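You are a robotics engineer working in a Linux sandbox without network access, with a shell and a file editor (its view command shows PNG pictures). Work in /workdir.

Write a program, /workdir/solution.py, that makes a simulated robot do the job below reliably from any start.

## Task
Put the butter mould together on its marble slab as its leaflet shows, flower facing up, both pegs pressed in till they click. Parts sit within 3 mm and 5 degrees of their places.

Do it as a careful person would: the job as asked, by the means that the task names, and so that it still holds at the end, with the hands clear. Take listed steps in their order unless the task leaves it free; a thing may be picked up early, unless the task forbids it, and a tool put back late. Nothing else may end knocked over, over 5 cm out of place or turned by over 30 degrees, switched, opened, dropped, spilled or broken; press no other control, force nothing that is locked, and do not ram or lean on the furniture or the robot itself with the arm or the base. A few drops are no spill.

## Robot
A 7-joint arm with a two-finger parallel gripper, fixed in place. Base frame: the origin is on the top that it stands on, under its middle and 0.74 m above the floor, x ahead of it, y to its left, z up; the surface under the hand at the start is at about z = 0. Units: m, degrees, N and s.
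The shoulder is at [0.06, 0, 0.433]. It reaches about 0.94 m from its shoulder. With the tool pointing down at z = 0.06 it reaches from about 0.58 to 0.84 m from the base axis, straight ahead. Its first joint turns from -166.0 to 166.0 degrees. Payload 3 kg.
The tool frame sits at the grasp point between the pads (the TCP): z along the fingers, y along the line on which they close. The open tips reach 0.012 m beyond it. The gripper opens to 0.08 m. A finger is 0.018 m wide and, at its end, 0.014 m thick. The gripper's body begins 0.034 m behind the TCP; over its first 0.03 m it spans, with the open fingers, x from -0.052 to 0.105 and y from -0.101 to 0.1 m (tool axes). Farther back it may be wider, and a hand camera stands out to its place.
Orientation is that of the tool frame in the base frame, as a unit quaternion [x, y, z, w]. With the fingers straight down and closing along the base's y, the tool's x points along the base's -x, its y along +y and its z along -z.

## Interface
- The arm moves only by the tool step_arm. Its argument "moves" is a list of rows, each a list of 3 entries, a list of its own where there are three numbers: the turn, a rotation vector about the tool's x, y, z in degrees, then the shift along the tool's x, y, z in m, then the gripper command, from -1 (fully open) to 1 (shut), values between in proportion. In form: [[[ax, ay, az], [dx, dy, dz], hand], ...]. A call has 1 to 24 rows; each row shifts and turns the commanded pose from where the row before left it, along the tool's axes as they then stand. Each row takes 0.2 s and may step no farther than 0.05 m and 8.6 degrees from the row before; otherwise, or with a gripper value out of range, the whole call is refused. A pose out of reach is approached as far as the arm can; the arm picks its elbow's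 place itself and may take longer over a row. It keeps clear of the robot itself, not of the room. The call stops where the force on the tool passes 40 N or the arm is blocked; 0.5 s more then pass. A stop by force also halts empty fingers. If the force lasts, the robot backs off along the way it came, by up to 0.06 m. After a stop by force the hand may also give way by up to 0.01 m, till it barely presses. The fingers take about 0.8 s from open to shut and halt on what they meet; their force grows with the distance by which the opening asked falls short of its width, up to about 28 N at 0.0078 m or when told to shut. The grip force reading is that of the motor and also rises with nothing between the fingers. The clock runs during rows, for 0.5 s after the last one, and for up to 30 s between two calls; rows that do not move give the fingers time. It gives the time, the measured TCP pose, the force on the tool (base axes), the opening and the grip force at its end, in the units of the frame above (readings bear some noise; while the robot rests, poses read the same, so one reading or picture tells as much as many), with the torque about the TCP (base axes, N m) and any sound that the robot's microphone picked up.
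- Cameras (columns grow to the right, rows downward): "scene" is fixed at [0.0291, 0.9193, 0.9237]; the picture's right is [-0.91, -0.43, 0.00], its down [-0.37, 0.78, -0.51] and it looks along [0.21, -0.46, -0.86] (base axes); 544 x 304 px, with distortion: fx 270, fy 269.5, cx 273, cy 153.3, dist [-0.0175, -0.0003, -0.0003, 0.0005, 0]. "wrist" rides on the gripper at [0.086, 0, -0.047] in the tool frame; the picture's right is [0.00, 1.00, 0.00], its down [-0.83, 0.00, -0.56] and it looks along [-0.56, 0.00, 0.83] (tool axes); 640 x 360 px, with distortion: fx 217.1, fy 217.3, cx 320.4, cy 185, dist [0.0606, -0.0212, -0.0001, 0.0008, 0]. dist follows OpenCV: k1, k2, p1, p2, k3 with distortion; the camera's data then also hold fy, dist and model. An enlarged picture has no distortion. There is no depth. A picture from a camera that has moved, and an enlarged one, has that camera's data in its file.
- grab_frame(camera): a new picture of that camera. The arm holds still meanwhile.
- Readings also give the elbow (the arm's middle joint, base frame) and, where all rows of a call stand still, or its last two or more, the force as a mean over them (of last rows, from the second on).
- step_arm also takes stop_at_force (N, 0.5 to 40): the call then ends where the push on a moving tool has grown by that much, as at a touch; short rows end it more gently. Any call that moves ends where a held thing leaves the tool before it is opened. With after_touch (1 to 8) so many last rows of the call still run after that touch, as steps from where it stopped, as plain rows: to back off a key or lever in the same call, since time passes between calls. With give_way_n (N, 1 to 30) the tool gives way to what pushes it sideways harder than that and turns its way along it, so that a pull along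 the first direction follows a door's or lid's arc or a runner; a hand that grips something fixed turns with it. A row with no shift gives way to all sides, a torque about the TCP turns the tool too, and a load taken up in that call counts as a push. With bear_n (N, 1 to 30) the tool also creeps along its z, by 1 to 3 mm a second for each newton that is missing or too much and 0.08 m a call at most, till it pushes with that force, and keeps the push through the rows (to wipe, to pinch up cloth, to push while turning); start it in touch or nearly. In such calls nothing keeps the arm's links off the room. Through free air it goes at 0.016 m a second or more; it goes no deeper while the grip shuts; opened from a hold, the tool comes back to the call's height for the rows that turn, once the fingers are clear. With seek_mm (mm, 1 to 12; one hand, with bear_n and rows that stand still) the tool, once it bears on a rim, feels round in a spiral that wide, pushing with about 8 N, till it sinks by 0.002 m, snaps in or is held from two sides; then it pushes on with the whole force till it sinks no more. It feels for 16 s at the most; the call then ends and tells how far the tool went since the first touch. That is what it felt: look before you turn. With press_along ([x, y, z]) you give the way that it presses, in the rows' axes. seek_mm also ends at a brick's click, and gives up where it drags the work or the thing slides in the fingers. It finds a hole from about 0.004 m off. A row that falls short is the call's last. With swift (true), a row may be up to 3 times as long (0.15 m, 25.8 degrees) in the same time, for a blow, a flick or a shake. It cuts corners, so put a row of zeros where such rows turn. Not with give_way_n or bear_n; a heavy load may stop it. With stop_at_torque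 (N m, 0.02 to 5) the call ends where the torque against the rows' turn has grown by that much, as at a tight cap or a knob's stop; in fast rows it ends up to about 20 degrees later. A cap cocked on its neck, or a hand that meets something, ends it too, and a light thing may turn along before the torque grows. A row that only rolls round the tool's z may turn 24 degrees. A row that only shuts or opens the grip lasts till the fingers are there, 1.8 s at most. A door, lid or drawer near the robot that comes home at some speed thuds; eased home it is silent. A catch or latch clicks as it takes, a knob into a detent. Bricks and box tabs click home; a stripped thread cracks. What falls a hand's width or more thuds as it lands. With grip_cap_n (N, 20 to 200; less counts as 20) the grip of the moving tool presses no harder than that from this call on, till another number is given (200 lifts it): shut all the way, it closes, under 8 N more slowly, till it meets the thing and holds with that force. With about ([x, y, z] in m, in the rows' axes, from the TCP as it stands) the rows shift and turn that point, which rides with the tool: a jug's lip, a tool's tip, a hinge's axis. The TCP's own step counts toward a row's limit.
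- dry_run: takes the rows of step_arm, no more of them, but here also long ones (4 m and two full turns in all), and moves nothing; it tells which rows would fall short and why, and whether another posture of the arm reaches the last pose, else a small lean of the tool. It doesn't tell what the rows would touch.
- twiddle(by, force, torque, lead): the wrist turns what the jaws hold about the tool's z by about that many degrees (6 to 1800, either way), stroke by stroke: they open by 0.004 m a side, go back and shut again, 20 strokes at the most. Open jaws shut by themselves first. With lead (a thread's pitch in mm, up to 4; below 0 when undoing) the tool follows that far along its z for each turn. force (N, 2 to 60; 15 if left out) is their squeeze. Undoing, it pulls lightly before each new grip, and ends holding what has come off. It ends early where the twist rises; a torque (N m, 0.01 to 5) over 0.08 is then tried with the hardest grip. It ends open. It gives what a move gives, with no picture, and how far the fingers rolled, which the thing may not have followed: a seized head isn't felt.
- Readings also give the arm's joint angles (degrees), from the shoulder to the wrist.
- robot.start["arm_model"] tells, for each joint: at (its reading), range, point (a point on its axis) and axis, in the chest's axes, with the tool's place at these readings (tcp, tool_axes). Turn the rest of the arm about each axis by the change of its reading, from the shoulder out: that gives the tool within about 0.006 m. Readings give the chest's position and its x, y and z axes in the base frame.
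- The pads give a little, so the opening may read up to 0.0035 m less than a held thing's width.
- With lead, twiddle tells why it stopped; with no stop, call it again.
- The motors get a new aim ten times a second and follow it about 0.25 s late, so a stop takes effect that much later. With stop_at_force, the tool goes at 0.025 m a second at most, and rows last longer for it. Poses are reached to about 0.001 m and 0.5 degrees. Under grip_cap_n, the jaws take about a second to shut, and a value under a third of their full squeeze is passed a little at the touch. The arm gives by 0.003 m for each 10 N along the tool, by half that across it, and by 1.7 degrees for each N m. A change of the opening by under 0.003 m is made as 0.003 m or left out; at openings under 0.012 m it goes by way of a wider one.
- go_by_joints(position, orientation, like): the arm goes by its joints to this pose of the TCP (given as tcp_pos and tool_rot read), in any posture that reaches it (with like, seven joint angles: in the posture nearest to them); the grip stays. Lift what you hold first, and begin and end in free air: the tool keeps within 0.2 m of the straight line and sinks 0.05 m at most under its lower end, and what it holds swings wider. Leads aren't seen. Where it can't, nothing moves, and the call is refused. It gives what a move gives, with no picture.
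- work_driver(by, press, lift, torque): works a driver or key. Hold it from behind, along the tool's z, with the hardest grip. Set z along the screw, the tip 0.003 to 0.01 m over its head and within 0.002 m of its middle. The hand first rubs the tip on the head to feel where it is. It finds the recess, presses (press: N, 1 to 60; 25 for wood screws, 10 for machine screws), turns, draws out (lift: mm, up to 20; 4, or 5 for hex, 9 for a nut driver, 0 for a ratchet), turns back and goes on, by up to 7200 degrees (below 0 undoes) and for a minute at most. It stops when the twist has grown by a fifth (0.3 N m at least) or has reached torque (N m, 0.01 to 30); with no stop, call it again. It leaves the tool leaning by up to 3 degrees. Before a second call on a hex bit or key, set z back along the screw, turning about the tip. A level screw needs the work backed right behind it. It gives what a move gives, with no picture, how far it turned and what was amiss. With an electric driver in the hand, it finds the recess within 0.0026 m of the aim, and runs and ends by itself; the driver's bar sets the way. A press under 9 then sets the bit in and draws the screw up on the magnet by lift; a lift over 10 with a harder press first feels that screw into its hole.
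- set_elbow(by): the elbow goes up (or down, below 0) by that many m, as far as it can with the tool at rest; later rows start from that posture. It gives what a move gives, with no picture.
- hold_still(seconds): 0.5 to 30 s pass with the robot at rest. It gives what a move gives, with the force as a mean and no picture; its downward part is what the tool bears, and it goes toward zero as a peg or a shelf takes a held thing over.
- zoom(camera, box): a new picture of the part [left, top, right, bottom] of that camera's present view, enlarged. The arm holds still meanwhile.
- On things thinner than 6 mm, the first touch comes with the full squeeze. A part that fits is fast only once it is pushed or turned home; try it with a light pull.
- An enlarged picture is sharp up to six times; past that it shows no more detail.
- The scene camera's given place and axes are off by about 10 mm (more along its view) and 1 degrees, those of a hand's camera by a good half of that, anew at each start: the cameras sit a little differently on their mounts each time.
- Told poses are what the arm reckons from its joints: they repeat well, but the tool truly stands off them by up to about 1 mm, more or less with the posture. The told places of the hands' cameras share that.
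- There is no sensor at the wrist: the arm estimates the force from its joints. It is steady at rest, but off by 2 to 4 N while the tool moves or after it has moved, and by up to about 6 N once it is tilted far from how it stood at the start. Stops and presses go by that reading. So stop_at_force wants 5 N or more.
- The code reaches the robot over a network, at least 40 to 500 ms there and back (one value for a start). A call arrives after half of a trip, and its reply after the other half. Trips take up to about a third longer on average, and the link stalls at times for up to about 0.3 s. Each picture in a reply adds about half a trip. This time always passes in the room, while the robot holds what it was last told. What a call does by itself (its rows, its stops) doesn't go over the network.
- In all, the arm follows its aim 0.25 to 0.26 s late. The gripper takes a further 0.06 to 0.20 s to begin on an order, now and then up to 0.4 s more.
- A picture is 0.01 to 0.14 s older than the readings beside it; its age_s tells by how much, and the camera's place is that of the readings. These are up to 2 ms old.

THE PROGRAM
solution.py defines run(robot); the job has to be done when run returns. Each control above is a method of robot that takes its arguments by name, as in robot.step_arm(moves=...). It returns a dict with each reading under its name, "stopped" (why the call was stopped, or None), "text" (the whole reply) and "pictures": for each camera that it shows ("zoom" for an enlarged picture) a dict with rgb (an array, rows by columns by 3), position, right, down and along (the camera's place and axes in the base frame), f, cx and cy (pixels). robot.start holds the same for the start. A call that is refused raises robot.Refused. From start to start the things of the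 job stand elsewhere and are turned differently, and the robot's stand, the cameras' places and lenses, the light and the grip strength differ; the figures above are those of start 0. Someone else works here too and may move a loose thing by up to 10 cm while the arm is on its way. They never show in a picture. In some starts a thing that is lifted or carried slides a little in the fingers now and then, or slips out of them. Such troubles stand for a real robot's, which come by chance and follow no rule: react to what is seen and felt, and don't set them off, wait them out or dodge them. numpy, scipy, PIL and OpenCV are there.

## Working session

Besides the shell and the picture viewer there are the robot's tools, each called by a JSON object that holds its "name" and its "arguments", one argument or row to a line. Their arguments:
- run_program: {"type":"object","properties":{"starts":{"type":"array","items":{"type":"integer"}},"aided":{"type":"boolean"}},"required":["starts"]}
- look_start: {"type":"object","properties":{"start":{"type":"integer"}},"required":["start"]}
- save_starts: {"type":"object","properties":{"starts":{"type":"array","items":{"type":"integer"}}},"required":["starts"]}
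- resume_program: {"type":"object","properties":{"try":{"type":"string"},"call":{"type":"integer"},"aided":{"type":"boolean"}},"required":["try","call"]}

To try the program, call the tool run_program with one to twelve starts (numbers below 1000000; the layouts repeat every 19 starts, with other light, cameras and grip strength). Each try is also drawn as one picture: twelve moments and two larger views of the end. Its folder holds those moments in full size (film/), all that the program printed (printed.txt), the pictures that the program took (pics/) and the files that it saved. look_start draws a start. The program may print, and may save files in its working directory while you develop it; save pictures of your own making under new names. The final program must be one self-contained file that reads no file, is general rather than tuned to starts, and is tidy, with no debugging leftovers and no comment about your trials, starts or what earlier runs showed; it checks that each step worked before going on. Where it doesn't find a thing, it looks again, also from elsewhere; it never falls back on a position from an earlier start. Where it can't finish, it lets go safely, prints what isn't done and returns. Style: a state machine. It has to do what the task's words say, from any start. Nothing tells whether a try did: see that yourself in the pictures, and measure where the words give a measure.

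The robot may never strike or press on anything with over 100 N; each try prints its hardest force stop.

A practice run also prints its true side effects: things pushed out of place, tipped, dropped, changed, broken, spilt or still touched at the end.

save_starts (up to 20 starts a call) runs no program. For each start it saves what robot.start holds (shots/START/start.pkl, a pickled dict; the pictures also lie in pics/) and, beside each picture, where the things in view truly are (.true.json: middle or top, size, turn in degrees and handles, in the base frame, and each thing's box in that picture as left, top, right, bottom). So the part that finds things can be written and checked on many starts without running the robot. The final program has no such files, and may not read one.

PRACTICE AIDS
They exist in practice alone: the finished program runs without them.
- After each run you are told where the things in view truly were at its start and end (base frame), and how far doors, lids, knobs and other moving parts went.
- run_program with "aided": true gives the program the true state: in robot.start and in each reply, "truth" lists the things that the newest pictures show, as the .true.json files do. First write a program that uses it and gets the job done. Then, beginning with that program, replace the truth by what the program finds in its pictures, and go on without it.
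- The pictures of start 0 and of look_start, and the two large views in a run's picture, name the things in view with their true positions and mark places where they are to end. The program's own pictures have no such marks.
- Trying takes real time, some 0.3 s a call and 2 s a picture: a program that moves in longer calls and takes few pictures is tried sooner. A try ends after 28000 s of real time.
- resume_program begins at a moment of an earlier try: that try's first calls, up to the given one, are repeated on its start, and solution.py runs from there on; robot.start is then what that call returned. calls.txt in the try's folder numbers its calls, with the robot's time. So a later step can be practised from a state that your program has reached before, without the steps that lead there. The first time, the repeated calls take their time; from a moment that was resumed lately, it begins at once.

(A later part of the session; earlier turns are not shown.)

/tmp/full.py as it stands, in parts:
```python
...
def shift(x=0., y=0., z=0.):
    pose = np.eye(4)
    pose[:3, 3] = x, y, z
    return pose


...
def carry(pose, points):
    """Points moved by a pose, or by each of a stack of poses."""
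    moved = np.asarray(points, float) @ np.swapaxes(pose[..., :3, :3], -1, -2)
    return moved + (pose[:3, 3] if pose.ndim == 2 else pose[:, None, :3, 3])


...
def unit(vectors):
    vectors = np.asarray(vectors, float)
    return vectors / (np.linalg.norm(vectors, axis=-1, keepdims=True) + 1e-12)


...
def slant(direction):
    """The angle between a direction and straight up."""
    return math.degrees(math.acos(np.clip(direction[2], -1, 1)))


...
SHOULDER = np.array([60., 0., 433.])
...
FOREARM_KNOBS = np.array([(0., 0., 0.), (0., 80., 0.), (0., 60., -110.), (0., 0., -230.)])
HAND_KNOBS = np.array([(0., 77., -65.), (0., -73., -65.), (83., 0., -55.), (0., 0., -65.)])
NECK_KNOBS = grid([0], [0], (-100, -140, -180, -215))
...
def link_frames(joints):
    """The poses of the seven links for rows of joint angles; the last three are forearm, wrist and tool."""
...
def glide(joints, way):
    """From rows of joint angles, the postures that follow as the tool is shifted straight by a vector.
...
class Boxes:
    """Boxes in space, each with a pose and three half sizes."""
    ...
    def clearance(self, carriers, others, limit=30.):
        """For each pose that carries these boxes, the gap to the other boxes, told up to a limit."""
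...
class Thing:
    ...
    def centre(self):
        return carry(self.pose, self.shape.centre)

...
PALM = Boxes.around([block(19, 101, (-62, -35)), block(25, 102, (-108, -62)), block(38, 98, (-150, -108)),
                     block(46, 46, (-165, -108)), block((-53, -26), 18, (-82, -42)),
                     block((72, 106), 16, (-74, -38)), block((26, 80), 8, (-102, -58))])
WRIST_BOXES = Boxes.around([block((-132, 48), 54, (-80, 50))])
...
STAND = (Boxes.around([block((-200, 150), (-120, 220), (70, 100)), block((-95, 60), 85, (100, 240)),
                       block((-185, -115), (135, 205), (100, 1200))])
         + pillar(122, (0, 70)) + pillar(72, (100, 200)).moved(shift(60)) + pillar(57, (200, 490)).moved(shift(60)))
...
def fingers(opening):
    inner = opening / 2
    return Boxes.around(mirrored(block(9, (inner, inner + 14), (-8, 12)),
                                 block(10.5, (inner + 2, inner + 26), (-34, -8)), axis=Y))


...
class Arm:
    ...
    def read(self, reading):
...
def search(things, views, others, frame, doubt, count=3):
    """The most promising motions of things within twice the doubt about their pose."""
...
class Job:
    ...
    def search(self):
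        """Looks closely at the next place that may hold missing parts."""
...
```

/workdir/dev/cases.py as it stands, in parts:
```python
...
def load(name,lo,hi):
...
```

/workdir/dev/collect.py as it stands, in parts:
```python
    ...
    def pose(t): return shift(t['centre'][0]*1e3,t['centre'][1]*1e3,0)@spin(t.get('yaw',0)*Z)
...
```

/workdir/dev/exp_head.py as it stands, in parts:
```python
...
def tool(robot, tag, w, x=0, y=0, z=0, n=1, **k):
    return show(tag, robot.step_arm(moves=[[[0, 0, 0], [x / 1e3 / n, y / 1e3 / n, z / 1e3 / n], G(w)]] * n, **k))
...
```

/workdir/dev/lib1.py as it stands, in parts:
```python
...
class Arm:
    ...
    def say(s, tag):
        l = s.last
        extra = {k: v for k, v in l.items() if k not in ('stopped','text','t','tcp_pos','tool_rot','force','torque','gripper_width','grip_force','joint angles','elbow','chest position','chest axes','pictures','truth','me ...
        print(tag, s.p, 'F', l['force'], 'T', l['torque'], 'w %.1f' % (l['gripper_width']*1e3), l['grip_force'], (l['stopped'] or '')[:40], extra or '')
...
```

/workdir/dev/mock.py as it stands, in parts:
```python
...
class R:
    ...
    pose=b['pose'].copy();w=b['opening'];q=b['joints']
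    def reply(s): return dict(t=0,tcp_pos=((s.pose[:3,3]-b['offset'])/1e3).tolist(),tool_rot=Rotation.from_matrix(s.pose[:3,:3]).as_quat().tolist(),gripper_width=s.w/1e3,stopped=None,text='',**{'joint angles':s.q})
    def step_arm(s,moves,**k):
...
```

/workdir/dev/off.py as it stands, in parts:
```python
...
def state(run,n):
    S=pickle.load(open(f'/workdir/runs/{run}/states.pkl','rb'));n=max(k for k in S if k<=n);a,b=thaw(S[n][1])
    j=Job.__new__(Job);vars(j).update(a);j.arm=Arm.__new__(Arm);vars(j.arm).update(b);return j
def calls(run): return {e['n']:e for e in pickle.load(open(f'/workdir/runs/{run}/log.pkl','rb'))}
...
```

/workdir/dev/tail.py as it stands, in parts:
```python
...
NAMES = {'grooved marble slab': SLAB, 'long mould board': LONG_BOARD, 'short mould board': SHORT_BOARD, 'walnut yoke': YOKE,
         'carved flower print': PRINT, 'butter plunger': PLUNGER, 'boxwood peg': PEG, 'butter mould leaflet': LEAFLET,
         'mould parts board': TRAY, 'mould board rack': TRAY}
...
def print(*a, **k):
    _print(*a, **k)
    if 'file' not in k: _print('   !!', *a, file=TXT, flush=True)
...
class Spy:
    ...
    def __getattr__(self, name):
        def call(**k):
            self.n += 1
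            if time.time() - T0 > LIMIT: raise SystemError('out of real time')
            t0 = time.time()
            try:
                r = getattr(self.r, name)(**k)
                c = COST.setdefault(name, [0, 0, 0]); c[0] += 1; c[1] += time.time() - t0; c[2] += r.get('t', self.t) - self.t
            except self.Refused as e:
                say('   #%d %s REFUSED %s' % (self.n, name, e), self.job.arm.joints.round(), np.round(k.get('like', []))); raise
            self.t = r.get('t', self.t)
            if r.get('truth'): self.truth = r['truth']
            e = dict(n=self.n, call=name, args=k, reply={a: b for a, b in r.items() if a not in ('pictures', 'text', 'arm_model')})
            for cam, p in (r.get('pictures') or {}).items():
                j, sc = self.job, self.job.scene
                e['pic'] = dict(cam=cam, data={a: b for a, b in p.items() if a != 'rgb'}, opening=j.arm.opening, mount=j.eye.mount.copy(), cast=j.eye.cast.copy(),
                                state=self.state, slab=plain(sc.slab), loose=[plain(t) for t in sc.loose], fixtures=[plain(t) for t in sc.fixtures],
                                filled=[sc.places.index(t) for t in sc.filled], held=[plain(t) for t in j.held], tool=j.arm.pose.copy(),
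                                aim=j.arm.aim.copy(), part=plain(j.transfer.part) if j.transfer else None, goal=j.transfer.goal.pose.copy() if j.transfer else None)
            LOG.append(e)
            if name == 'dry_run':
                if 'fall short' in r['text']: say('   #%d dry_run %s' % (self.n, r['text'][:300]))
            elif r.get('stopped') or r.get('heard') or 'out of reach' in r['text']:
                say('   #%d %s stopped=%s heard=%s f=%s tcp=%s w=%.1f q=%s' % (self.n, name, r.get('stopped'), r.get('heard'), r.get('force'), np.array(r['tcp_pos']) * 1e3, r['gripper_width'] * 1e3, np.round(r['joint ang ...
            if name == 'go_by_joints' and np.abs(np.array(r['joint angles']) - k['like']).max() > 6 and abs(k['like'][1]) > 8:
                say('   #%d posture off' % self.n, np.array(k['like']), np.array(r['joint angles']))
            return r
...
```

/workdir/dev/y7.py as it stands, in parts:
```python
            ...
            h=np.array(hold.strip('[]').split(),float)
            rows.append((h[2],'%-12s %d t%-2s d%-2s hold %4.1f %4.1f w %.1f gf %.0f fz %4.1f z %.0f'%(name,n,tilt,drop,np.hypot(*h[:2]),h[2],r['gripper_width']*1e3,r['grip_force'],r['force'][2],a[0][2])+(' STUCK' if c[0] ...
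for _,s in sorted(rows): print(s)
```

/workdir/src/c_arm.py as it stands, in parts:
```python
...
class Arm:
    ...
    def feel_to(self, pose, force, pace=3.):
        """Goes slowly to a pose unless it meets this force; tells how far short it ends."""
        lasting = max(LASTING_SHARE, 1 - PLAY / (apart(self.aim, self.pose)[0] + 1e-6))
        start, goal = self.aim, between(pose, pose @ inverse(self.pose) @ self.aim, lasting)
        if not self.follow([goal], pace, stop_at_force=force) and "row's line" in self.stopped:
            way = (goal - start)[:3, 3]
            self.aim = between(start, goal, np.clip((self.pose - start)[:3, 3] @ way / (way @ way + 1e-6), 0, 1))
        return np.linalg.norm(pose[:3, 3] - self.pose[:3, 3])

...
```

```bash
cd /workdir/dev; cat > x4.py <<'EOF'
from cases import *
# drags: planned against achieved
for d in sorted(glob.glob('/workdir/runs/03[2-7]_*')):
    name=os.path.basename(d);T=open(d+'/log.txt').read()
    for m in re.finditer(r'^DRAG #(\d+)',T,re.M):
        k=int(m.group(1))
        try: j=state(name,k)
        except Exception as e: print(name,k,'nostate');continue
        C=calls(name);t=j.transfer
        def tr(n):
            x=C[n]['reply'].get('truth') or [];x=x if isinstance(x,list) else x['things']
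            c=[np.array(y['centre'])*1e3 for y in x if NAMES.get(y['name']) is t.part.shape]
            return min(c,key=lambda p:np.linalg.norm(p-t.part.centre)) if c else None
        n=[i for i in range(k+1,k+6) if i in C and 'bear_n' in C[i]['args']]
        if not n: print(name,k,'no bear');continue
        a,b=tr(k),tr(n[-1]+1)
        if a is None or b is None: continue
        way=(t.goal.pose-t.part.pose)[:3,3];tool=t.part.pose@t.hold
        print(name,k,t.part.shape.name,'ptilt %.0f'%slant(t.part.pose[:3,2]),'z %.0f'%t.part.centre[2],'tool tilt %.0f'%slant(-tool[:3,2]),'way in tool',(way@tool[:3,:3]).round(),'moved %.0f of %.0f'%((b-a)@unit(way),np.linalg.norm(way)),'f',C[n[-1]]['reply']['force'],'dz %.1f'%(1e3*(C[n[-1]]['reply']['tcp_pos'][2]-C[n[0]-1]['reply']['tcp_pos'][2])))
EOF
OMP_NUM_THREADS=1 python x4.py
```

```text
034_start77 62 flower print ptilt 0 z 15 tool tilt 19 way in tool [ 75. -30. -26.] moved 71 of 85 f [-5.8, -3.1, 9.6] dz -0.4
035_start100 389 peg ptilt 91 z 10 tool tilt 9 way in tool [-20.  40.  -7.] moved 18 of 45 f [0.6, 0.8, 7.4] dz -2.5
035_start110 64 flower print ptilt 20 z 23 tool tilt 1 way in tool [-85.   9.  -1.] moved 31 of 86 f [1.2, -1.1, -0.5] dz -16.5
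035_start110 381 peg ptilt 87 z 9 tool tilt 1 way in tool [ 42. -15.   1.] moved 19 of 44 f [-3.9, -4.9, 7.6] dz -2.1
035_start96 62 flower print ptilt 0 z 15 tool tilt 30 way in tool [ 61. -49. -34.] moved 0 of 85 f [1.3, 1.1, 0.3] dz -0.1
035_start96 79 flower print ptilt 0 z 15 tool tilt 20 way in tool [ 75. -29. -26.] moved 10 of 85 f [-5.8, -2.3, 10.6] dz -14.3
035_start96 98 flower print ptilt 0 z 15 tool tilt 10 way in tool [ 79. -30. -13.] moved 68 of 85 f [-3.1, -1.8, 7.7] dz -0.1
036_start130 64 flower print ptilt 0 z 15 tool tilt 1 way in tool [ 1. 45.  1.] moved 42 of 45 f [4.3, -0.7, 5.6] dz -0.3
037_start114 152 long board ptilt 55 z 38 tool tilt 0 way in tool [ 41. -17.  -1.] moved 7 of 45 f [2.5, 7.0, 7.1] dz -3.7
037_start114 166 long board ptilt 58 z 38 tool tilt 20 way in tool [-42.   6.  15.] moved 9 of 45 f [-0.5, -6.4, 7.6] dz -3.9
037_start114 179 long board ptilt 58 z 37 tool tilt 10 way in tool [-43.   6.  -8.] moved 9 of 45 f [2.9, 8.3, 8.1] dz -3.7
037_start114 192 long board ptilt 61 z 36 tool tilt 0 way in tool [-18. -42.  -0.] moved 7 of 46 f [0.5, -8.5, 7.8] dz -5.1
037_start114 205 long board ptilt 65 z 34 tool tilt 0 way in tool [ -6. -44.  -1.] moved 16 of 44 f [0.0, 4.0, 6.5] dz -10.4
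037_start134 47 flower print ptilt 1 z 16 tool tilt 29 way in tool [ 31. -26.  18.] moved 7 of 44 f [0.9, 1.9, 1.9] dz -1.8
037_start134 88 flower print ptilt 1 z 15 tool tilt 28 way in tool [ 12. -43.   6.] moved 24 of 45 f [3.2, 5.4, 9.7] dz -0.4
037_start140 173 yoke ptilt 1 z 25 tool tilt 1 way in tool [10. 45. -0.] moved -27 of 46 f [0.4, 0.2, 0.0] dz 0.2
037_start148 266 peg ptilt 86 z 9 tool tilt 31 way in tool [ 31. -27. -18.] moved 36 of 45 f [5.1, 4.8, 8.7] dz -0.1
```

```bash
cd /workdir/dev; cat > x5.py <<'EOF'
from cases import *
D=[]
for d in sorted(glob.glob('/workdir/runs/03[0-7]_*')):
    name=os.path.basename(d)
    if not os.path.exists(d+'/log.pkl'): continue
    L=pickle.load(open(d+'/log.pkl','rb'));T=open(d+'/log.txt').read();txt={int(m.group(1)):m.group(2) for m in re.finditer(r'#(\d+) dry_run (.*)',T)}
    last=None
    for e in L:
        if e['call']=='dry_run' and last is not None:
            q=np.array(last['joint angles'],float);p=link_frames(q[None])[-1][0];t,s,_=e['args']['moves'][0];way=p[:3,:3]@np.multiply(s,1e3)
            if np.linalg.norm(way)<1: continue
            m=re.search(r'row 1: ([^;]*); short by ([0-9.]+)',txt.get(e['n'],''))
            short=float(m.group(2))*1e3 if m else 0
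            end=glide(q[None],way*(1-short/np.linalg.norm(way)))[0][-1,0] if np.linalg.norm(way)-short>1 else q
            D.append((name,e['n'],m.group(1) if m else '',short,end,txt.get(e['n'],'')))
        elif 'joint angles' in e['reply']: last=e['reply']
pickle.dump(D,open('/tmp/dry.pkl','wb'))
def feats(q):
    _,shoulder,_,elbow,forearm,wrist,tool=(shift(*-SHOULDER)@f for f in link_frames(q[None]))
    hand=carry(tool,HAND_KNOBS)[0];fa=carry(forearm,FOREARM_KNOBS)[0];neck=carry(tool,NECK_KNOBS)[0]
    r=np.linalg.norm(hand[:,:2],axis=1);i=r.argmin()
    return 'knob %d r %.0f z %.0f | forearm r %.0f | neck r %.0f | tcp %s tilt %.0f'%(i,r[i],hand[i,2]+433,np.linalg.norm(fa[:,:2],axis=1).min(),np.linalg.norm(neck[:,:2],axis=1).min(),(tool[0,:3,3]+SHOULDER).round(),slant(-tool[0,:3,2])),r[i]
for n,k,why,short,q,t in D:
    f,r=feats(q)
    if why or r<140: print(n[:3]+n[9:],k,why[-12:] or 'ok',int(short),f,q.round().astype(int))
EOF
OMP_NUM_THREADS=1 python x5.py | cut -c1-170; grep -m3 dry_run ../runs/037_start134/log.txt
```

```text
03383 117 ok 0 knob 0 r 139 z 91 | forearm r 230 | neck r 209 | tcp [262. -64.  27.] tilt 1 [ -48   40   12  152 -147   14   19]
03388 48 ok 0 knob 1 r 138 z 92 | forearm r 266 | neck r 208 | tcp [260. -54.  27.] tilt 0 [ 17  40 -13 153 144  14 -47]
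03477 125 ok 0 knob 1 r 136 z 91 | forearm r 270 | neck r 208 | tcp [266. -21.  25.] tilt 0 [ 23  40 -11 152 146  14 -27]
03477 204 ok 0 knob 2 r 124 z 167 | forearm r 173 | neck r 152 | tcp [168. 143. 127.] tilt 10 [ -25   22   43  170 -149   10   71]
03481 77 ok 0 knob 0 r 137 z 92 | forearm r 218 | neck r 210 | tcp [259. -51.  28.] tilt 10 [ -61   45   16  150 -142    8    3]
03483 48 ok 0 knob 1 r 139 z 92 | forearm r 233 | neck r 208 | tcp [261. -55.  27.] tilt 1 [ -42   40   11  152 -148   13 -156]
035102 46 ok 0 knob 1 r 132 z 92 | forearm r 261 | neck r 202 | tcp [259. -38.  27.] tilt 0 [ 23  40 -14 153 146  16 -44]
035107 45 ok 0 knob 1 r 138 z 90 | forearm r 255 | neck r 210 | tcp [261. -38.  25.] tilt 10 [ 11  38 -10 155 128  21 -36]
03581 330 ok 0 knob 0 r 112 z 249 | forearm r 164 | neck r 189 | tcp [245.  83. 225.] tilt 68 [ -14   -4   -9  176   62   71 -173]
03581 353 ok 0 knob 0 r 113 z 233 | forearm r 215 | neck r 189 | tcp [245.  83. 210.] tilt 69 [  68   35  -79  172   80  103 -186]
03581 372 ok 0 knob 0 r 113 z 232 | forearm r 216 | neck r 190 | tcp [246.  83. 209.] tilt 69 [  66   34  -78  172   79  102 -186]
03596 192 ok 0 knob 2 r 125 z 196 | forearm r 229 | neck r 180 | tcp [168. 127. 128.] tilt 10 [  61   19   17  166  122  -10 -139]
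036117 311 ok 0 knob 0 r 136 z 264 | forearm r 131 | neck r 217 | tcp [ 230. -120.  223.] tilt 50 [ -62  -14   -4  176   51   59 -161]
036122 204 ok 0 knob 2 r 140 z 95 | forearm r 269 | neck r 221 | tcp [280.  30.  40.] tilt 0 [  44   38  -15  154  137   14 -106]
036128 47 ok 0 knob 1 r 136 z 93 | forearm r 230 | neck r 208 | tcp [259.  60.  27.] tilt 1 [ -11   40   11  152 -146   13 -133]
036130 460 ok 0 knob 0 r 136 z 255 | forearm r 161 | neck r 216 | tcp [ 245. -116.  222.] tilt 60 [ -59   -7  -11  174   59   65 -167]
036132 61 robot's body 10 knob 1 r 169 z 99 | forearm r 264 | neck r 223 | tcp [  80. -212.   35.] tilt 10 [-68  36  -4 155 118  13 -52]
036132 67 robot's body 7 knob 1 r 168 z 98 | forearm r 255 | neck r 223 | tcp [  81. -211.   34.] tilt 10 [-55  37 -13 156 116  20 -46]
037134 104 robot's body 13 knob 2 r 162 z 120 | forearm r 241 | neck r 219 | tcp [ 187. -147.   39.] tilt 21 [-62  35  16 159  87   7 -38]
037134 113 robot's body 15 knob 0 r 166 z 102 | forearm r 245 | neck r 219 | tcp [ 188. -147.   42.] tilt 20 [ -74   45   -2  145 -133  -13  -26]
037134 122 robot's body 9 knob 2 r 166 z 125 | forearm r 242 | neck r 226 | tcp [ 188. -141.   36.] tilt 30 [-47  34  -1 158  72  24 -25]
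037134 128 robot's body 10 knob 2 r 164 z 125 | forearm r 240 | neck r 225 | tcp [ 189. -141.   36.] tilt 30 [-52  34   3 159  72  22 -26]
037134 134 robot's body 9 knob 2 r 164 z 124 | forearm r 239 | neck r 224 | tcp [ 188. -140.   35.] tilt 30 [-52  34   3 159  72  21 -26]
037134 140 robot's body 9 knob 2 r 164 z 125 | forearm r 239 | neck r 224 | tcp [ 188. -141.   36.] tilt 30 [-51  34   2 159  72  22 -26]
037134 146 robot's body 9 knob 2 r 165 z 124 | forearm r 240 | neck r 225 | tcp [ 188. -141.   35.] tilt 30 [-51  34   2 159  72  22 -26]
037134 152 robot's body 9 knob 2 r 164 z 124 | forearm r 240 | neck r 224 | tcp [ 188. -140.   35.] tilt 30 [-51  34   2 159  72  22 -26]
037134 158 robot's body 10 knob 2 r 165 z 125 | forearm r 240 | neck r 225 | tcp [ 188. -141.   36.] tilt 30 [-50  34   2 159  72  22 -26]
037134 167 robot's body 15 knob 0 r 166 z 101 | forearm r 198 | neck r 218 | tcp [ 188. -148.   41.] tilt 20 [ -74   43   -5  151 -113  -12  -49]
037134 173 robot's body 15 knob 0 r 166 z 102 | forearm r 249 | neck r 219 | tcp [ 187. -147.   41.] tilt 20 [ -74   45   -1  145 -135  -12  -23]
037134 179 robot's body 15 knob 0 r 165 z 103 | forearm r 247 | neck r 218 | tcp [ 188. -146.   42.] tilt 20 [ -74   44   -2  145 -134  -13  -24]
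037134 187 robot's body 9 knob 2 r 165 z 125 | forearm r 241 | neck r 225 | tcp [ 188. -140.   36.] tilt 30 [-48  34   0 159  72  24 -25]
037134 193 robot's body 9 knob 2 r 165 z 124 | forearm r 240 | neck r 225 | tcp [ 188. -140.   35.] tilt 30 [-51  34   2 159  72  22 -25]
037134 199 robot's body 9 knob 2 r 165 z 125 | forearm r 240 | neck r 225 | tcp [ 189. -141.   36.] tilt 30 [-50  34   2 159  72  22 -25]
037134 205 robot's body 8 knob 2 r 165 z 123 | forearm r 239 | neck r 225 | tcp [ 189. -140.   34.] tilt 30 [-53  35   4 159  71  21 -25]
037134 211 robot's body 9 knob 2 r 165 z 124 | forearm r 239 | neck r 225 | tcp [ 189. -140.   35.] tilt 30 [-52  34   3 159  71  21 -25]
037134 217 robot's body 9 knob 2 r 165 z 125 | forearm r 240 | neck r 225 | tcp [ 189. -141.   36.] tilt 30 [-52  34   3 159  71  22 -25]
037134 223 robot's body 9 knob 2 r 165 z 124 | forearm r 240 | neck r 225 | tcp [ 188. -140.   35.] tilt 30 [-51  34   3 159  71  22 -25]
037134 229 robot's body 9 knob 2 r 165 z 124 | forearm r 240 | neck r 225 | tcp [ 188. -141.   35.] tilt 30 [-51  34   2 159  72  22 -25]
037134 237 robot's body 15 knob 0 r 166 z 102 | forearm r 235 | neck r 219 | tcp [ 189. -147.   41.] tilt 20 [ -75   44   -2  147 -130  -12  -30]
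037134 243 robot's body 15 knob 0 r 166 z 102 | forearm r 242 | neck r 219 | tcp [ 189. -147.   42.] tilt 20 [ -74   44   -2  146 -132  -13  -27]
037134 249 robot's body 15 knob 0 r 165 z 102 | forearm r 242 | neck r 218 | tcp [ 188. -146.   42.] tilt 20 [ -74   44   -2  146 -132  -13  -26]
037134 255 robot's body 15 knob 0 r 165 z 103 | forearm r 241 | neck r 219 | tcp [ 188. -147.   42.] tilt 20 [ -74   44   -2  146 -131  -13  -27]
037134 261 robot's body 16 knob 0 r 166 z 104 | forearm r 243 | neck r 220 | tcp [ 188. -148.   43.] tilt 20 [ -73   44   -3  146 -132  -13  -26]
037134 270 robot's body 15 knob 2 r 162 z 120 | forearm r 242 | neck r 218 | tcp [ 188. -147.   40.] tilt 20 [-38  34  -3 159  95  18 -40]
037140 49 ok 0 knob 1 r 133 z 93 | forearm r 264 | neck r 204 | tcp [259. -38.  27.] tilt 1 [ 21  40 -13 153 144  14 -44]
037140 247 robot's body 65 knob 2 r 174 z 107 | forearm r 267 | neck r 189 | tcp [ 258. -142.   85.] tilt 21 [ -61   24   19  159  155   18 -200]
037145 47 ok 0 knob 1 r 132 z 92 | forearm r 231 | neck r 203 | tcp [259. -37.  27.] tilt 0 [ -39   40   11  152 -149   13 -151]
   #104 dry_run would fall short: row 1 (row 1: the arm would meet the robot's body; short by 0.013 m and 0.0 degrees; no clear posture reaches the last pose from here; it does with the tool turned by [2.0, 14.0, 5.0] degrees about the base axes)
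   #113 dry_run would fall short: row 1 (row 1: the arm would meet the robot's body; short by 0.015 m and 0.0 degrees; no clear posture reaches the last pose from here; it does with the tool turned by [2.0, 14.0, 5.0] degrees about the base axes)
   #122 dry_run would fall short: row 1 (row 1: the arm would meet the robot's body; short by 0.009 m and 0.0 degrees; no clear posture reaches the last pose from here; it does with the tool turned by [2.0, 13.0, 7.0] degrees about the base axes)
```

```bash
cd /workdir/dev; cat > x6.py <<'EOF'
from cases import *
D=pickle.load(open('/tmp/dry.pkl','rb'));plate=Boxes(STAND.poses[:1],STAND.halves[:1]);seen=set()
for n,k,why,short,q,t in D:
    F=link_frames(q[None]);tool=F[-1]
    g=[Boxes(PALM.poses[i:i+1],PALM.halves[i:i+1]).clearance(tool,plate,99)[0] for i in range(len(PALM.poses))]
    key=(n,tuple(np.round(np.array(g)/4)))
    if (why or min(g)<30) and key not in seen:
        seen.add(key);print(n[:3]+n[9:],k,why[-12:] or 'ok',int(short),np.round(g).astype(int),'fingers %.0f'%fingers(76).clearance(tool,plate,99)[0],'wrist %.0f'%WRIST_BOXES.clearance(F[-2],plate,99)[0],tool[0,:3,3].round())
EOF
OMP_NUM_THREADS=1 python x6.py | cut -c1-170; grep -n "would meet\|robot's body" ../runs/03[0-7]*/log.txt | grep -v dry_run | cut -c1-260 | head
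```

```text
03379 51 ok 0 [28 26 45 57 99 53 61] fingers 60 wrist 99 [ 138. -229.   27.]
03380 51 ok 0 [18 13 34 35 49 99 99] fingers 50 wrist 83 [ 133. -221.   26.]
03381 49 ok 0 [ 6  5 24 62 89 92 99] fingers 44 wrist 84 [258. -53.  25.]
03383 117 ok 0 [ 9  8 34 66 93 94 99] fingers 47 wrist 83 [262. -64.  27.]
03385 49 ok 0 [19 14 35 39 54 99 99] fingers 51 wrist 83 [ 141. -224.   25.]
03386 49 ok 0 [ 9 10 45 62 99 52 60] fingers 40 wrist 99 [ 234. -132.   28.]
03388 48 ok 0 [ 8  8 35 64 91 94 99] fingers 46 wrist 84 [260. -54.  27.]
03476 65 ok 0 [23 17 35 35 91 60 65] fingers 37 wrist 84 [218. 276.  28.]
03476 185 ok 0 [99 99 99 92 99 16 46] fingers 99 wrist 99 [265. 180.  39.]
03476 229 ok 0 [87 76 63 60 99  7 30] fingers 99 wrist 71 [277. 177.  24.]
03477 108 ok 0 [16 15 44 72 88 99 99] fingers 54 wrist 87 [267. -21.  26.]
03477 125 ok 0 [14 11 33 60 85 99 99] fingers 52 wrist 83 [266. -21.  25.]
03477 150 ok 0 [ 3  3 39 71 88 82 92] fingers 40 wrist 91 [255.  87.  39.]
03477 201 ok 0 [13 38 81 80 54 56 69] fingers 3 wrist 99 [217. 146.  82.]
03477 277 ok 0 [45 42 37 36 12 99 93] fingers 53 wrist 85 [101. 278.  17.]
03477 356 ok 0 [25 24 54 54 71 27 35] fingers 32 wrist 99 [ 189. -163.   38.]
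03479 51 ok 0 [27 22 36 47 63 99 99] fingers 59 wrist 85 [ 136. -233.   28.]
03480 50 ok 0 [12 10 40 47 43 99 99] fingers 43 wrist 95 [ 144. -209.   25.]
03481 46 ok 0 [ 7  6 27 62 90 92 99] fingers 44 wrist 86 [258. -53.  28.]
03481 151 ok 0 [13 38 83 84 85 92 98] fingers 40 wrist 99 [255. 188.  82.]
03483 48 ok 0 [ 9  8 34 72 92 95 99] fingers 46 wrist 84 [261. -55.  27.]
03485 49 ok 0 [19 14 33 39 53 99 99] fingers 51 wrist 82 [ 142. -224.   25.]
03485 52 ok 0 [19 34 80 80 54 99 99] fingers 51 wrist 99 [ 142. -224.   72.]
03485 69 ok 0 [18 13 35 38 53 99 99] fingers 51 wrist 84 [ 142. -224.   27.]
03485 272 ok 0 [89 83 99 99 99 28 52] fingers 98 wrist 99 [ 246. -183.  109.]
03486 49 ok 0 [ 9 11 45 62 99 52 60] fingers 40 wrist 99 [ 234. -131.   27.]
03491 150 ok 0 [23 49 95 99 50 99 99] fingers 45 wrist 99 [245. -94.  82.]
035100 47 ok 0 [ 6  5 36 61 89 91 99] fingers 43 wrist 85 [257. -70.  28.]
035100 59 ok 0 [ 8 35 81 84 69 75 81] fingers 23 wrist 99 [238. 218.  73.]
035100 138 ok 0 [14 39 82 81 91 93 99] fingers 41 wrist 99 [256. 189.  83.]
035100 255 ok 0 [94 83 70 62 99  6 28] fingers 99 wrist 68 [ 275. -118.   25.]
035100 258 ok 0 [99 93 80 79 99 12 38] fingers 99 wrist 99 [ 274. -117.   82.]
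035102 46 ok 0 [ 8  7 36 62 90 93 99] fingers 45 wrist 84 [259. -38.  27.]
035102 156 ok 0 [19 19 31 81 99 92 99] fingers 57 wrist 86 [121. 332.  16.]
035102 215 ok 0 [99 99 95 88 99 22 48] fingers 99 wrist 97 [ 279. -121.   40.]
035107 45 ok 0 [10  9 25 65 93 95 99] fingers 47 wrist 84 [261. -38.  25.]
035107 92 ok 0 [24 38 81 81 99 99 99] fingers 61 wrist 99 [277. 177.  82.]
035107 220 ok 0 [94 98 99 94 99 15 45] fingers 94 wrist 99 [ 250. -121.   40.]
035110 187 ok 0 [23 37 80 79 99 29 41] fingers 54 wrist 99 [259. -80.  82.]
03578 355 ok 0 [99 93 80 72 99 13 39] fingers 99 wrist 96 [270. 181.  39.]
03578 393 ok 0 [99 99 99 94 99 24 53] fingers 99 wrist 99 [272. 130.  39.]
03581 50 ok 0 [ 8  7 25 63 91 93 99] fingers 45 wrist 84 [260. -54.  26.]
03581 158 ok 0 [ 8 31 73 73 86 94 99] fingers 42 wrist 99 [257. 173.  82.]
03581 243 ok 0 [85 94 99 99 99 28 48] fingers 79 wrist 99 [ 235. -119.   40.]
03583 50 ok 0 [ 9  8 14 63 92 94 99] fingers 46 wrist 78 [261. -37.  27.]
03583 251 ok 0 [99 99 99 99 99 26 57] fingers 99 wrist 99 [ 264. -121.   40.]
03586 49 ok 0 [ 4  2 40 48 95 53 60] fingers 36 wrist 99 [ 234. -131.   27.]
03589 276 ok 0 [37 21 16 49 99 55 65] fingers 79 wrist 49 [ 136. -266.   28.]
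03591 180 ok 0 [23 38 81 80 99 29 41] fingers 54 wrist 99 [259. -80.  82.]
03596 117 ok 0 [19 14 25 57 81 99 99] fingers 58 wrist 80 [273. -41.  25.]
03596 140 ok 0 [ 2  3 39 70 88 82 92] fingers 40 wrist 92 [254.  92.  39.]
03596 189 ok 0 [12 38 81 80 47 57 62] fingers 4 wrist 99 [219. 130.  83.]
03596 509 ok 0 [42 35 39 38 86 25 33] fingers 56 wrist 86 [ 222. -162.   40.]
036114 271 ok 0 [99 99 99 95 99 15 46] fingers 99 wrist 99 [264. 180.  40.]
036117 48 ok 0 [22 20 43 52 99 52 61] fingers 54 wrist 97 [ 145. -221.   25.]
036118 49 ok 0 [17 12 36 36 47 99 99] fingers 48 wrist 85 [ 133. -219.   28.]
036118 70 ok 0 [ 9 10 43 59 97 28 36] fingers 40 wrist 99 [ 136. -202.   27.]
036122 50 ok 0 [ 8  8 36 70 92 93 99] fingers 46 wrist 86 [259. 146.  27.]
036122 204 ok 0 [99 99 91 83 99 23 49] fingers 99 wrist 97 [280.  30.  40.]
036122 298 ok 0 [28 17 14 53 80 99 99] fingers 70 wrist 62 [287. -15.  21.]
036123 49 ok 0 [27 16 17 39 58 99 99] fingers 65 wrist 68 [ 121. -246.   27.]
036123 181 ok 0 [28 23 41 79 99 99 99] fingers 73 wrist 99 [293. 257.  58.]
036123 238 ok 0 [91 85 99 99 99 27 52] fingers 99 wrist 99 [ 247. -184.  110.]
036125 81 ok 0 [ 8  7 30 64 91 93 99] fingers 45 wrist 88 [259. 206.  23.]
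036125 228 ok 0 [99 99 90 82 99 22 48] fingers 99 wrist 95 [279.  80.  40.]
036125 251 ok 0 [99 99 94 86 99 24 50] fingers 99 wrist 96 [280.  31.  39.]
036128 47 ok 0 [ 6  4 35 57 94 79 90] fingers 43 wrist 85 [259.  60.  27.]
036130 47 ok 0 [22 17 34 42 57 99 99] fingers 55 wrist 83 [ 141. -228.   27.]
036130 82 ok 0 [16 11 34 37 99 26 41] fingers 48 wrist 83 [ 105. -223.   26.]
036131 179 ok 0 [99 99 91 83 99 23 49] fingers 99 wrist 95 [280. 180.  39.]
036132 50 ok 0 [ 6  3 37 47 46 99 99] fingers 39 wrist 98 [  82. -209.   25.]
036132 61 robot's body 10 [ 7  6 48 58 99 14 40] fingers 40 wrist 98 [  80. -212.   35.]
036132 76 ok 0 [ 6  4 38 48 46 99 99] fingers 39 wrist 98 [  82. -209.   26.]
036132 136 ok 0 [19 45 90 99 96 43 64] fingers 34 wrist 99 [243. -56.  82.]
036132 348 ok 0 [53 64 99 99 99 29 55] fingers 81 wrist 99 [276. -50. 109.]
037120 257 ok 0 [99 99 90 82 99 22 49] fingers 99 wrist 96 [279. 181.  40.]
037120 281 ok 0 [99 99 97 89 99 23 49] fingers 99 wrist 99 [280. 130.  40.]
037134 64 ok 0 [40 32 35 34 83 28 36] fingers 53 wrist 82 [ 220. -164.   36.]
037134 104 robot's body 13 [ 7 10 55 58 63 28 32] fingers 17 wrist 99 [ 187. -147.   39.]
037134 113 robot's body 15 [ 7 11 57 60 22 99 70] fingers 16 wrist 99 [ 188. -147.   42.]
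037134 122 robot's body 9 [ 8 16 56 59 61 28 32] fingers 17 wrist 99 [ 188. -141.   36.]
037134 128 robot's body 10 [ 7 15 54 58 61 28 32] fingers 16 wrist 99 [ 189. -141.   36.]
037134 167 robot's body 15 [ 7 10 56 59 22 99 70] fingers 17 wrist 99 [ 188. -148.   41.]
037134 173 robot's body 15 [ 7 11 57 59 22 99 69] fingers 16 wrist 99 [ 187. -147.   41.]
037134 205 robot's body 8 [ 7 15 53 57 60 28 32] fingers 17 wrist 99 [ 189. -140.   34.]
037134 237 robot's body 15 [ 7 10 56 59 23 99 69] fingers 16 wrist 99 [ 189. -147.   41.]
037136 51 ok 0 [27 22 34 47 99 54 62] fingers 59 wrist 83 [ 136. -233.   27.]
037138 48 ok 0 [10  9 25 65 93 94 99] fingers 47 wrist 83 [261. -62.  25.]
037138 81 ok 0 [ 9  8 14 64 92 95 99] fingers 47 wrist 79 [261. -39.  27.]
037138 138 ok 0 [ 7 30 72 73 88 95 99] fingers 43 wrist 99 [258. 174.  82.]
037138 261 ok 0 [86 95 99 99 99 27 47] fingers 80 wrist 99 [ 236. -120.   38.]
037140 49 ok 0 [ 8  7 36 65 91 93 99] fingers 45 wrist 85 [259. -38.  27.]
037140 247 robot's body 65 [76 70 72 70 99  5 15] fingers 85 wrist 99 [ 258. -142.   85.]
037140 255 ok 0 [44 28 15 11  9 99 79] fingers 62 wrist 60 [ 233. -148.   26.]
037142 48 ok 0 [19 14 36 39 53 99 99] fingers 51 wrist 85 [ 141. -224.   27.]
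037145 47 ok 0 [ 8  7 36 63 91 93 99] fingers 45 wrist 84 [259. -37.  27.]
037145 96 ok 0 [23 38 81 81 99 99 99] fingers 61 wrist 99 [276. 177.  82.]
037145 196 ok 0 [93 96 99 92 99 14 43] fingers 94 wrist 99 [ 250. -118.   40.]
037148 152 ok 0 [25 39 82 80 99 30 42] fingers 56 wrist 99 [261. -80.  82.]
037148 313 ok 0 [17 20 43 58 84 51 59] fingers 25 wrist 99 [234. -78. 124.]
037151 51 ok 0 [ 7  4 38 48 46 99 99] fingers 40 wrist 98 [  82. -210.   26.]
037151 105 ok 0 [19 45 90 99 96 43 64] fingers 35 wrist 99 [243. -54.  82.]
```

```bash
cd /workdir/dev; cat > x7.py <<'EOF'
from cases import *
for a in sys.argv[1:]:
    n,k=a.split(':');name=n.replace('_','_start');k=int(k);C=calls(name);j=state(name,k);t=j.transfer
    print(a,'way',(t.goal.pose-t.part.pose)[:3,3].round(),'tool',(t.part.pose@t.hold)[:3,3].round(),'z',(t.part.pose@t.hold)[:3,2].round(2),'y',(t.part.pose@t.hold)[:3,1].round(2))
    for i in range(k+1,k+5):
        r=C[i]['reply'];x=r.get('truth') or [];x=x if isinstance(x,list) else x['things']
        c=[(np.round(np.array(y['centre'])*1e3),y.get('yaw'),y.get('tilt')) for y in x if NAMES.get(y['name']) is t.part.shape]
        c=min(c,key=lambda p:np.linalg.norm(p[0]-t.part.centre)) if c else None
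        print('  ',i,{k:v for k,v in C[i]['args'].items() if k in('bear_n','stop_at_force')},len(C[i]['args'].get('moves',[])),'t',r.get('t'),(np.array(r['tcp_pos'])*1e3).round(1),r['force'],str(r['stopped'])[:50],c,np.round(r['joint angles']),[k for k in r if k not in ('t','tcp_pos','tool_rot','force','torque','gripper_width','grip_force','joint angles','elbow','chest position','chest axes','stopped','truth','heard')])
EOF
OMP_NUM_THREADS=1 python x7.py 037_134:47 037_134:88 035_96:62 035_96:79 035_96:98 034_77:62 037_140:173 035_110:64 | cut -c1-330
```

```text
037_134:47 way [-35. -26.  -0.] tool [ 196. -104.   38.] z [-0.49 -0.   -0.87] y [ 0.  1. -0.]
   48 {} 2 t 150.5 [ 197.3 -105.1   51.8] [1.7, 0.6, 1.3] None (array([199., -66.,  15.]), -90.0, 0) [-35.  30.  -4. 164. -59.  19.  23.] ["joints allow a turn about the tool's z of"]
   49 {'stop_at_force': 6} 10 t 153.2 [ 196.6 -104.2   37.5] [1.8, 1.0, 8.1] stopped in row 10: the force on the tool changed b (array([199., -66.,  15.]), -90.0, 0) [-32.  34.  -6. 162. -63.  16.  27.] ["joints allow a turn about the tool's z of", 'stopped in row 10']
   50 {'bear_n': 9} 9 t 155.7 [ 161.  -131.7   35.7] [0.9, 1.9, 1.9] None (array([194., -71.,  15.]), -90.0, 0) [-32.  36. -16. 162. -73.  12.  29.] ["joints allow a turn about the tool's z of"]
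   51 {} 2 t 156.8 [ 161.8 -131.8   74.3] [1.7, 0.2, -0.3] None (array([194., -71.,  15.]), -90.0, 0) [-35.  24. -13. 168. -65.  18.  19.] ["joints allow a turn about the tool's z of"]
037_134:88 way [-13. -43.   1.] tool [ 192. -109.   37.] z [-0.47 -0.   -0.88] y [-0.  1. -0.]
   89 {} 2 t 273.2 [ 192.4 -110.1   51.7] [0.7, 0.3, 1.7] None (array([194., -71.,  15.]), -90.0, 0) [-35.  30.  -6. 164. -63.  17.  24.] ["joints allow a turn about the tool's z of"]
   90 {'stop_at_force': 6} 10 t 276.0 [ 192.5 -109.9   37.6] [1.1, 0.6, 2.4] stopped in row 10: the force on the tool changed b (array([194., -71.,  15.]), -90.0, 0) [-33.  34.  -8. 162. -66.  15.  27.] ["joints allow a turn about the tool's z of", 'stopped in row 10']
   91 {'bear_n': 9} 9 t 278.5 [ 179.9 -150.4   37.2] [3.2, 5.4, 9.7] None (array([195., -95.,  16.]), -98.0, 1) [-37.  34. -12. 160. -67.  14.  21.] ["joints allow a turn about the tool's z of"]
   92 {} 2 t 279.6 [ 179.3 -150.3   75.4] [0.7, -0.3, -1.3] None (array([195., -96.,  15.]), -98.0, 0) [-40.  24.  -9. 166. -60.  19.  12.] ["joints allow a turn about the tool's z of"]
035_96:62 way [80. 29. -0.] tool [196. -46.  37.] z [-0.48  0.13 -0.87] y [-0.26 -0.97 -0.  ]
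   63 {} 1 t 187.4 [196.6 -44.7  76.8] [2.9, 1.0, -1.2] None (array([199., -66.,  15.]), -90.0, 0) [ -45.   25.   12.  170.  -45.   20. -151.] ['mean force', "joints allow a turn about the tool's z of"]
   64 {} 2 t 188.4 [196.5 -44.6  51.8] [1.4, 0.2, 0.2] None (array([199., -66.,  15.]), -90.0, 0) [ -39.   32.    5.  167.  -52.   16. -145.] ["joints allow a turn about the tool's z of"]
   65 {'stop_at_force': 6} 10 t 190.9 [196.3 -44.8  37.4] [0.4, -0.4, -0.7] stopped in row 9: the force on the tool passed its (array([199., -66.,  15.]), -90.0, 0) [ -36.   36.    2.  165.  -54.   13. -143.] ["joints allow a turn about the tool's z of", 'stops so far', 'stopped in row 9']
   66 {'bear_n': 9} 18 t 191.9 [197.7 -43.8  37.3] [1.3, 1.1, 0.3] stopped in row 2: the force on the tool passed its (array([199., -66.,  15.]), -90.0, 0) [ -36.   36.    3.  164.  -54.   13. -143.] ["joints allow a turn about the tool's z of", 'stops so far', 'stopped in row 2']
035_96:79 way [80. 29. -0.] tool [194. -46.  37.] z [-0.34  0.   -0.94] y [-0. -1. -0.]
   80 {} 1 t 237.0 [193.8 -44.5  76. ] [1.8, 0.9, 0.1] None (array([199., -66.,  15.]), -90.0, 0) [   2.   38.  -22.  152. -146.  -13.  -52.] ['mean force', "joints allow a turn about the tool's z of", 'stops so far']
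   81 {} 2 t 238.1 [193.9 -44.9  51.5] [2.6, 1.1, 1.2] None (array([199., -66.,  15.]), -90.0, 0) [  -4.   42.  -17.  150. -145.   -9.  -54.] ["joints allow a turn about the tool's z of", 'stops so far']
   82 {'stop_at_force': 6} 10 t 240.6 [193.9 -44.6  36.8] [0.3, -0.3, 2.2] stopped in row 9: the force on the tool changed by (array([199., -66.,  15.]), -90.0, 0) [  -6.   45.  -15.  149. -144.   -8.  -55.] ["joints allow a turn about the tool's z of", 'stops so far', 'stopped in row 9']
   83 {'bear_n': 9} 18 t 244.9 [271.9 -16.8  22.5] [-5.8, -2.3, 10.6] None (array([209., -63.,  15.]), -92.0, 0) [  10.   51.  -20.  136. -138.  -21.  -48.] ["joints allow a turn about the tool's z of", 'stops so far']
035_96:98 way [80. 30. -0.] tool [201. -64.  36.] z [-0.17  0.   -0.99] y [-0. -1. -0.]
   99 {} 1 t 296.0 [201.6 -62.6  75.2] [1.6, -0.1, 0.9] None (array([209., -63.,  15.]), -92.0, 0) [ -43.   28.    0.  164. -123.    8.  -99.] ['mean force', "joints allow a turn about the tool's z of", 'stops so far']
   100 {} 2 t 297.1 [201.1 -62.7  50.3] [1.3, 0.4, 0.3] None (array([209., -63.,  15.]), -92.0, 0) [ -47.   34.    4.  160. -128.   12.  -93.] ["joints allow a turn about the tool's z of", 'stops so far']
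   101 {'stop_at_force': 6} 10 t 299.5 [202.1 -62.8  35.9] [1.8, 0.0, 0.5] stopped in row 9: the force on the tool changed by (array([209., -63.,  15.]), -92.0, 0) [ -49.   38.    6.  158. -132.   14.  -91.] ["joints allow a turn about the tool's z of", 'stops so far', 'stopped in row 9']
   102 {'bear_n': 9} 18 t 303.8 [281.4 -34.   35.8] [-3.1, -1.8, 7.7] None (array([273., -41.,  15.]), -113.0, 0) [ -34.   37.    6.  154. -106.    8. -102.] ["joints allow a turn about the tool's z of", 'stops so far']
034_77:62 way [79. 30. -0.] tool [193. -45.  37.] z [-0.33 -0.01 -0.94] y [ 0.   -1.    0.01]
   63 {} 1 t 190.3 [194.1 -44.1  77.4] [1.2, 1.4, 1.0] None (array([199., -66.,  15.]), -90.0, 0) [   4.   38.  -25.  154. -138.  -13.  -62.] ['mean force', "joints allow a turn about the tool's z of"]
   64 {} 2 t 191.2 [194.2 -44.   52.3] [0.6, 0.4, 1.8] None (array([199., -66.,  15.]), -90.0, 0) [  -2.   42.  -20.  152. -136.   -9.  -63.] ["joints allow a turn about the tool's z of"]
   65 {'stop_at_force': 6} 10 t 193.8 [194.1 -44.5  36.8] [0.8, 0.8, 2.7] stopped in row 10: the force on the tool changed b (array([199., -66.,  15.]), -90.0, 0) [  -5.   44.  -17.  151. -136.   -6.  -64.] ["joints allow a turn about the tool's z of", 'stopped in row 10']
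   66 {'bear_n': 9} 17 t 197.8 [272.4 -14.2  36.4] [-5.8, -3.1, 9.6] None (array([264., -36.,  15.]), -105.0, 0) [  16.   49.  -26.  139. -131.  -22.  -55.] ["joints allow a turn about the tool's z of"]
037_140:173 way [14. 43. -0.] tool [ 279. -121.   47.] z [ 0.   -0.02 -1.  ] y [ 0.5   0.87 -0.01]
   174 {} 2 t 362.2 [ 280.  -119.8   61.9] [0.9, 0.0, 0.4] None (array([ 280., -120.,   22.]), -90.0, 0) [   6.   33.  -14.  153.  128.    9. -105.] ["joints allow a turn about the tool's z of"]
   175 {'stop_at_force': 6} 10 t 364.5 [ 280.  -120.8   48.3] [1.4, -0.4, 1.7] stopped in row 8: the force on the tool changed by (array([ 280., -120.,   22.]), -90.0, 0) [   7.   36.  -16.  151.  130.   11. -106.] ["joints allow a turn about the tool's z of", 'stopped in row 8']
   176 {'bear_n': 9} 10 t 367.0 [293.7 -76.2  48.5] [0.4, 0.2, 0.0] None (array([ 280., -148.,   17.]), 6.0, 90) [  13.   36.  -13.  151.  136.    9. -104.] ["joints allow a turn about the tool's z of"]
   177 {} 3 t 368.2 [293.4 -75.6  89. ] [0.7, -0.5, -0.2] None (array([ 280., -148.,   17.]), 6.0, 90) [  8.  26.  -8. 155. 129.   3. -98.] ["joints allow a turn about the tool's z of"]
035_110:64 way [-66.  54.  -0.] tool [ 166. -279.   42.] z [ 0.01  0.   -1.  ] y [-0.71 -0.71 -0.01]
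   65 {} 1 t 200.7 [ 164.1 -279.6   81.9] [-0.3, 0.9, 0.6] None (array([ 165., -280.,   23.]), -103.0, 19) [-70.  32.  11. 142. 138.  -9.  26.] ['mean force', "joints allow a turn about the tool's z of"]
   66 {} 2 t 201.7 [ 165.1 -279.2   56.5] [0.3, -0.2, 0.1] None (array([ 165., -280.,   23.]), -103.0, 19) [-66.  36.   7. 140. 138.  -5.  27.] ["joints allow a turn about the tool's z of"]
   67 {'stop_at_force': 6} 10 t 203.7 [ 165.5 -279.5   47.6] [0.7, -0.3, 2.4] stopped in row 7: the force on the tool changed by (array([ 165., -280.,   23.]), -103.0, 19) [-64.  37.   5. 140. 135.  -3.  31.] ["joints allow a turn about the tool's z of", 'stopped in row 7']
   68 {'bear_n': 9} 18 t 207.8 [  99.1 -225.3   31.1] [1.2, -1.1, -0.5] None (array([ 145., -256.,   15.]), -108.0, 0) [-54.  39. -10. 150. 141.  11.  23.] ["joints allow a turn about the tool's z of"]
```

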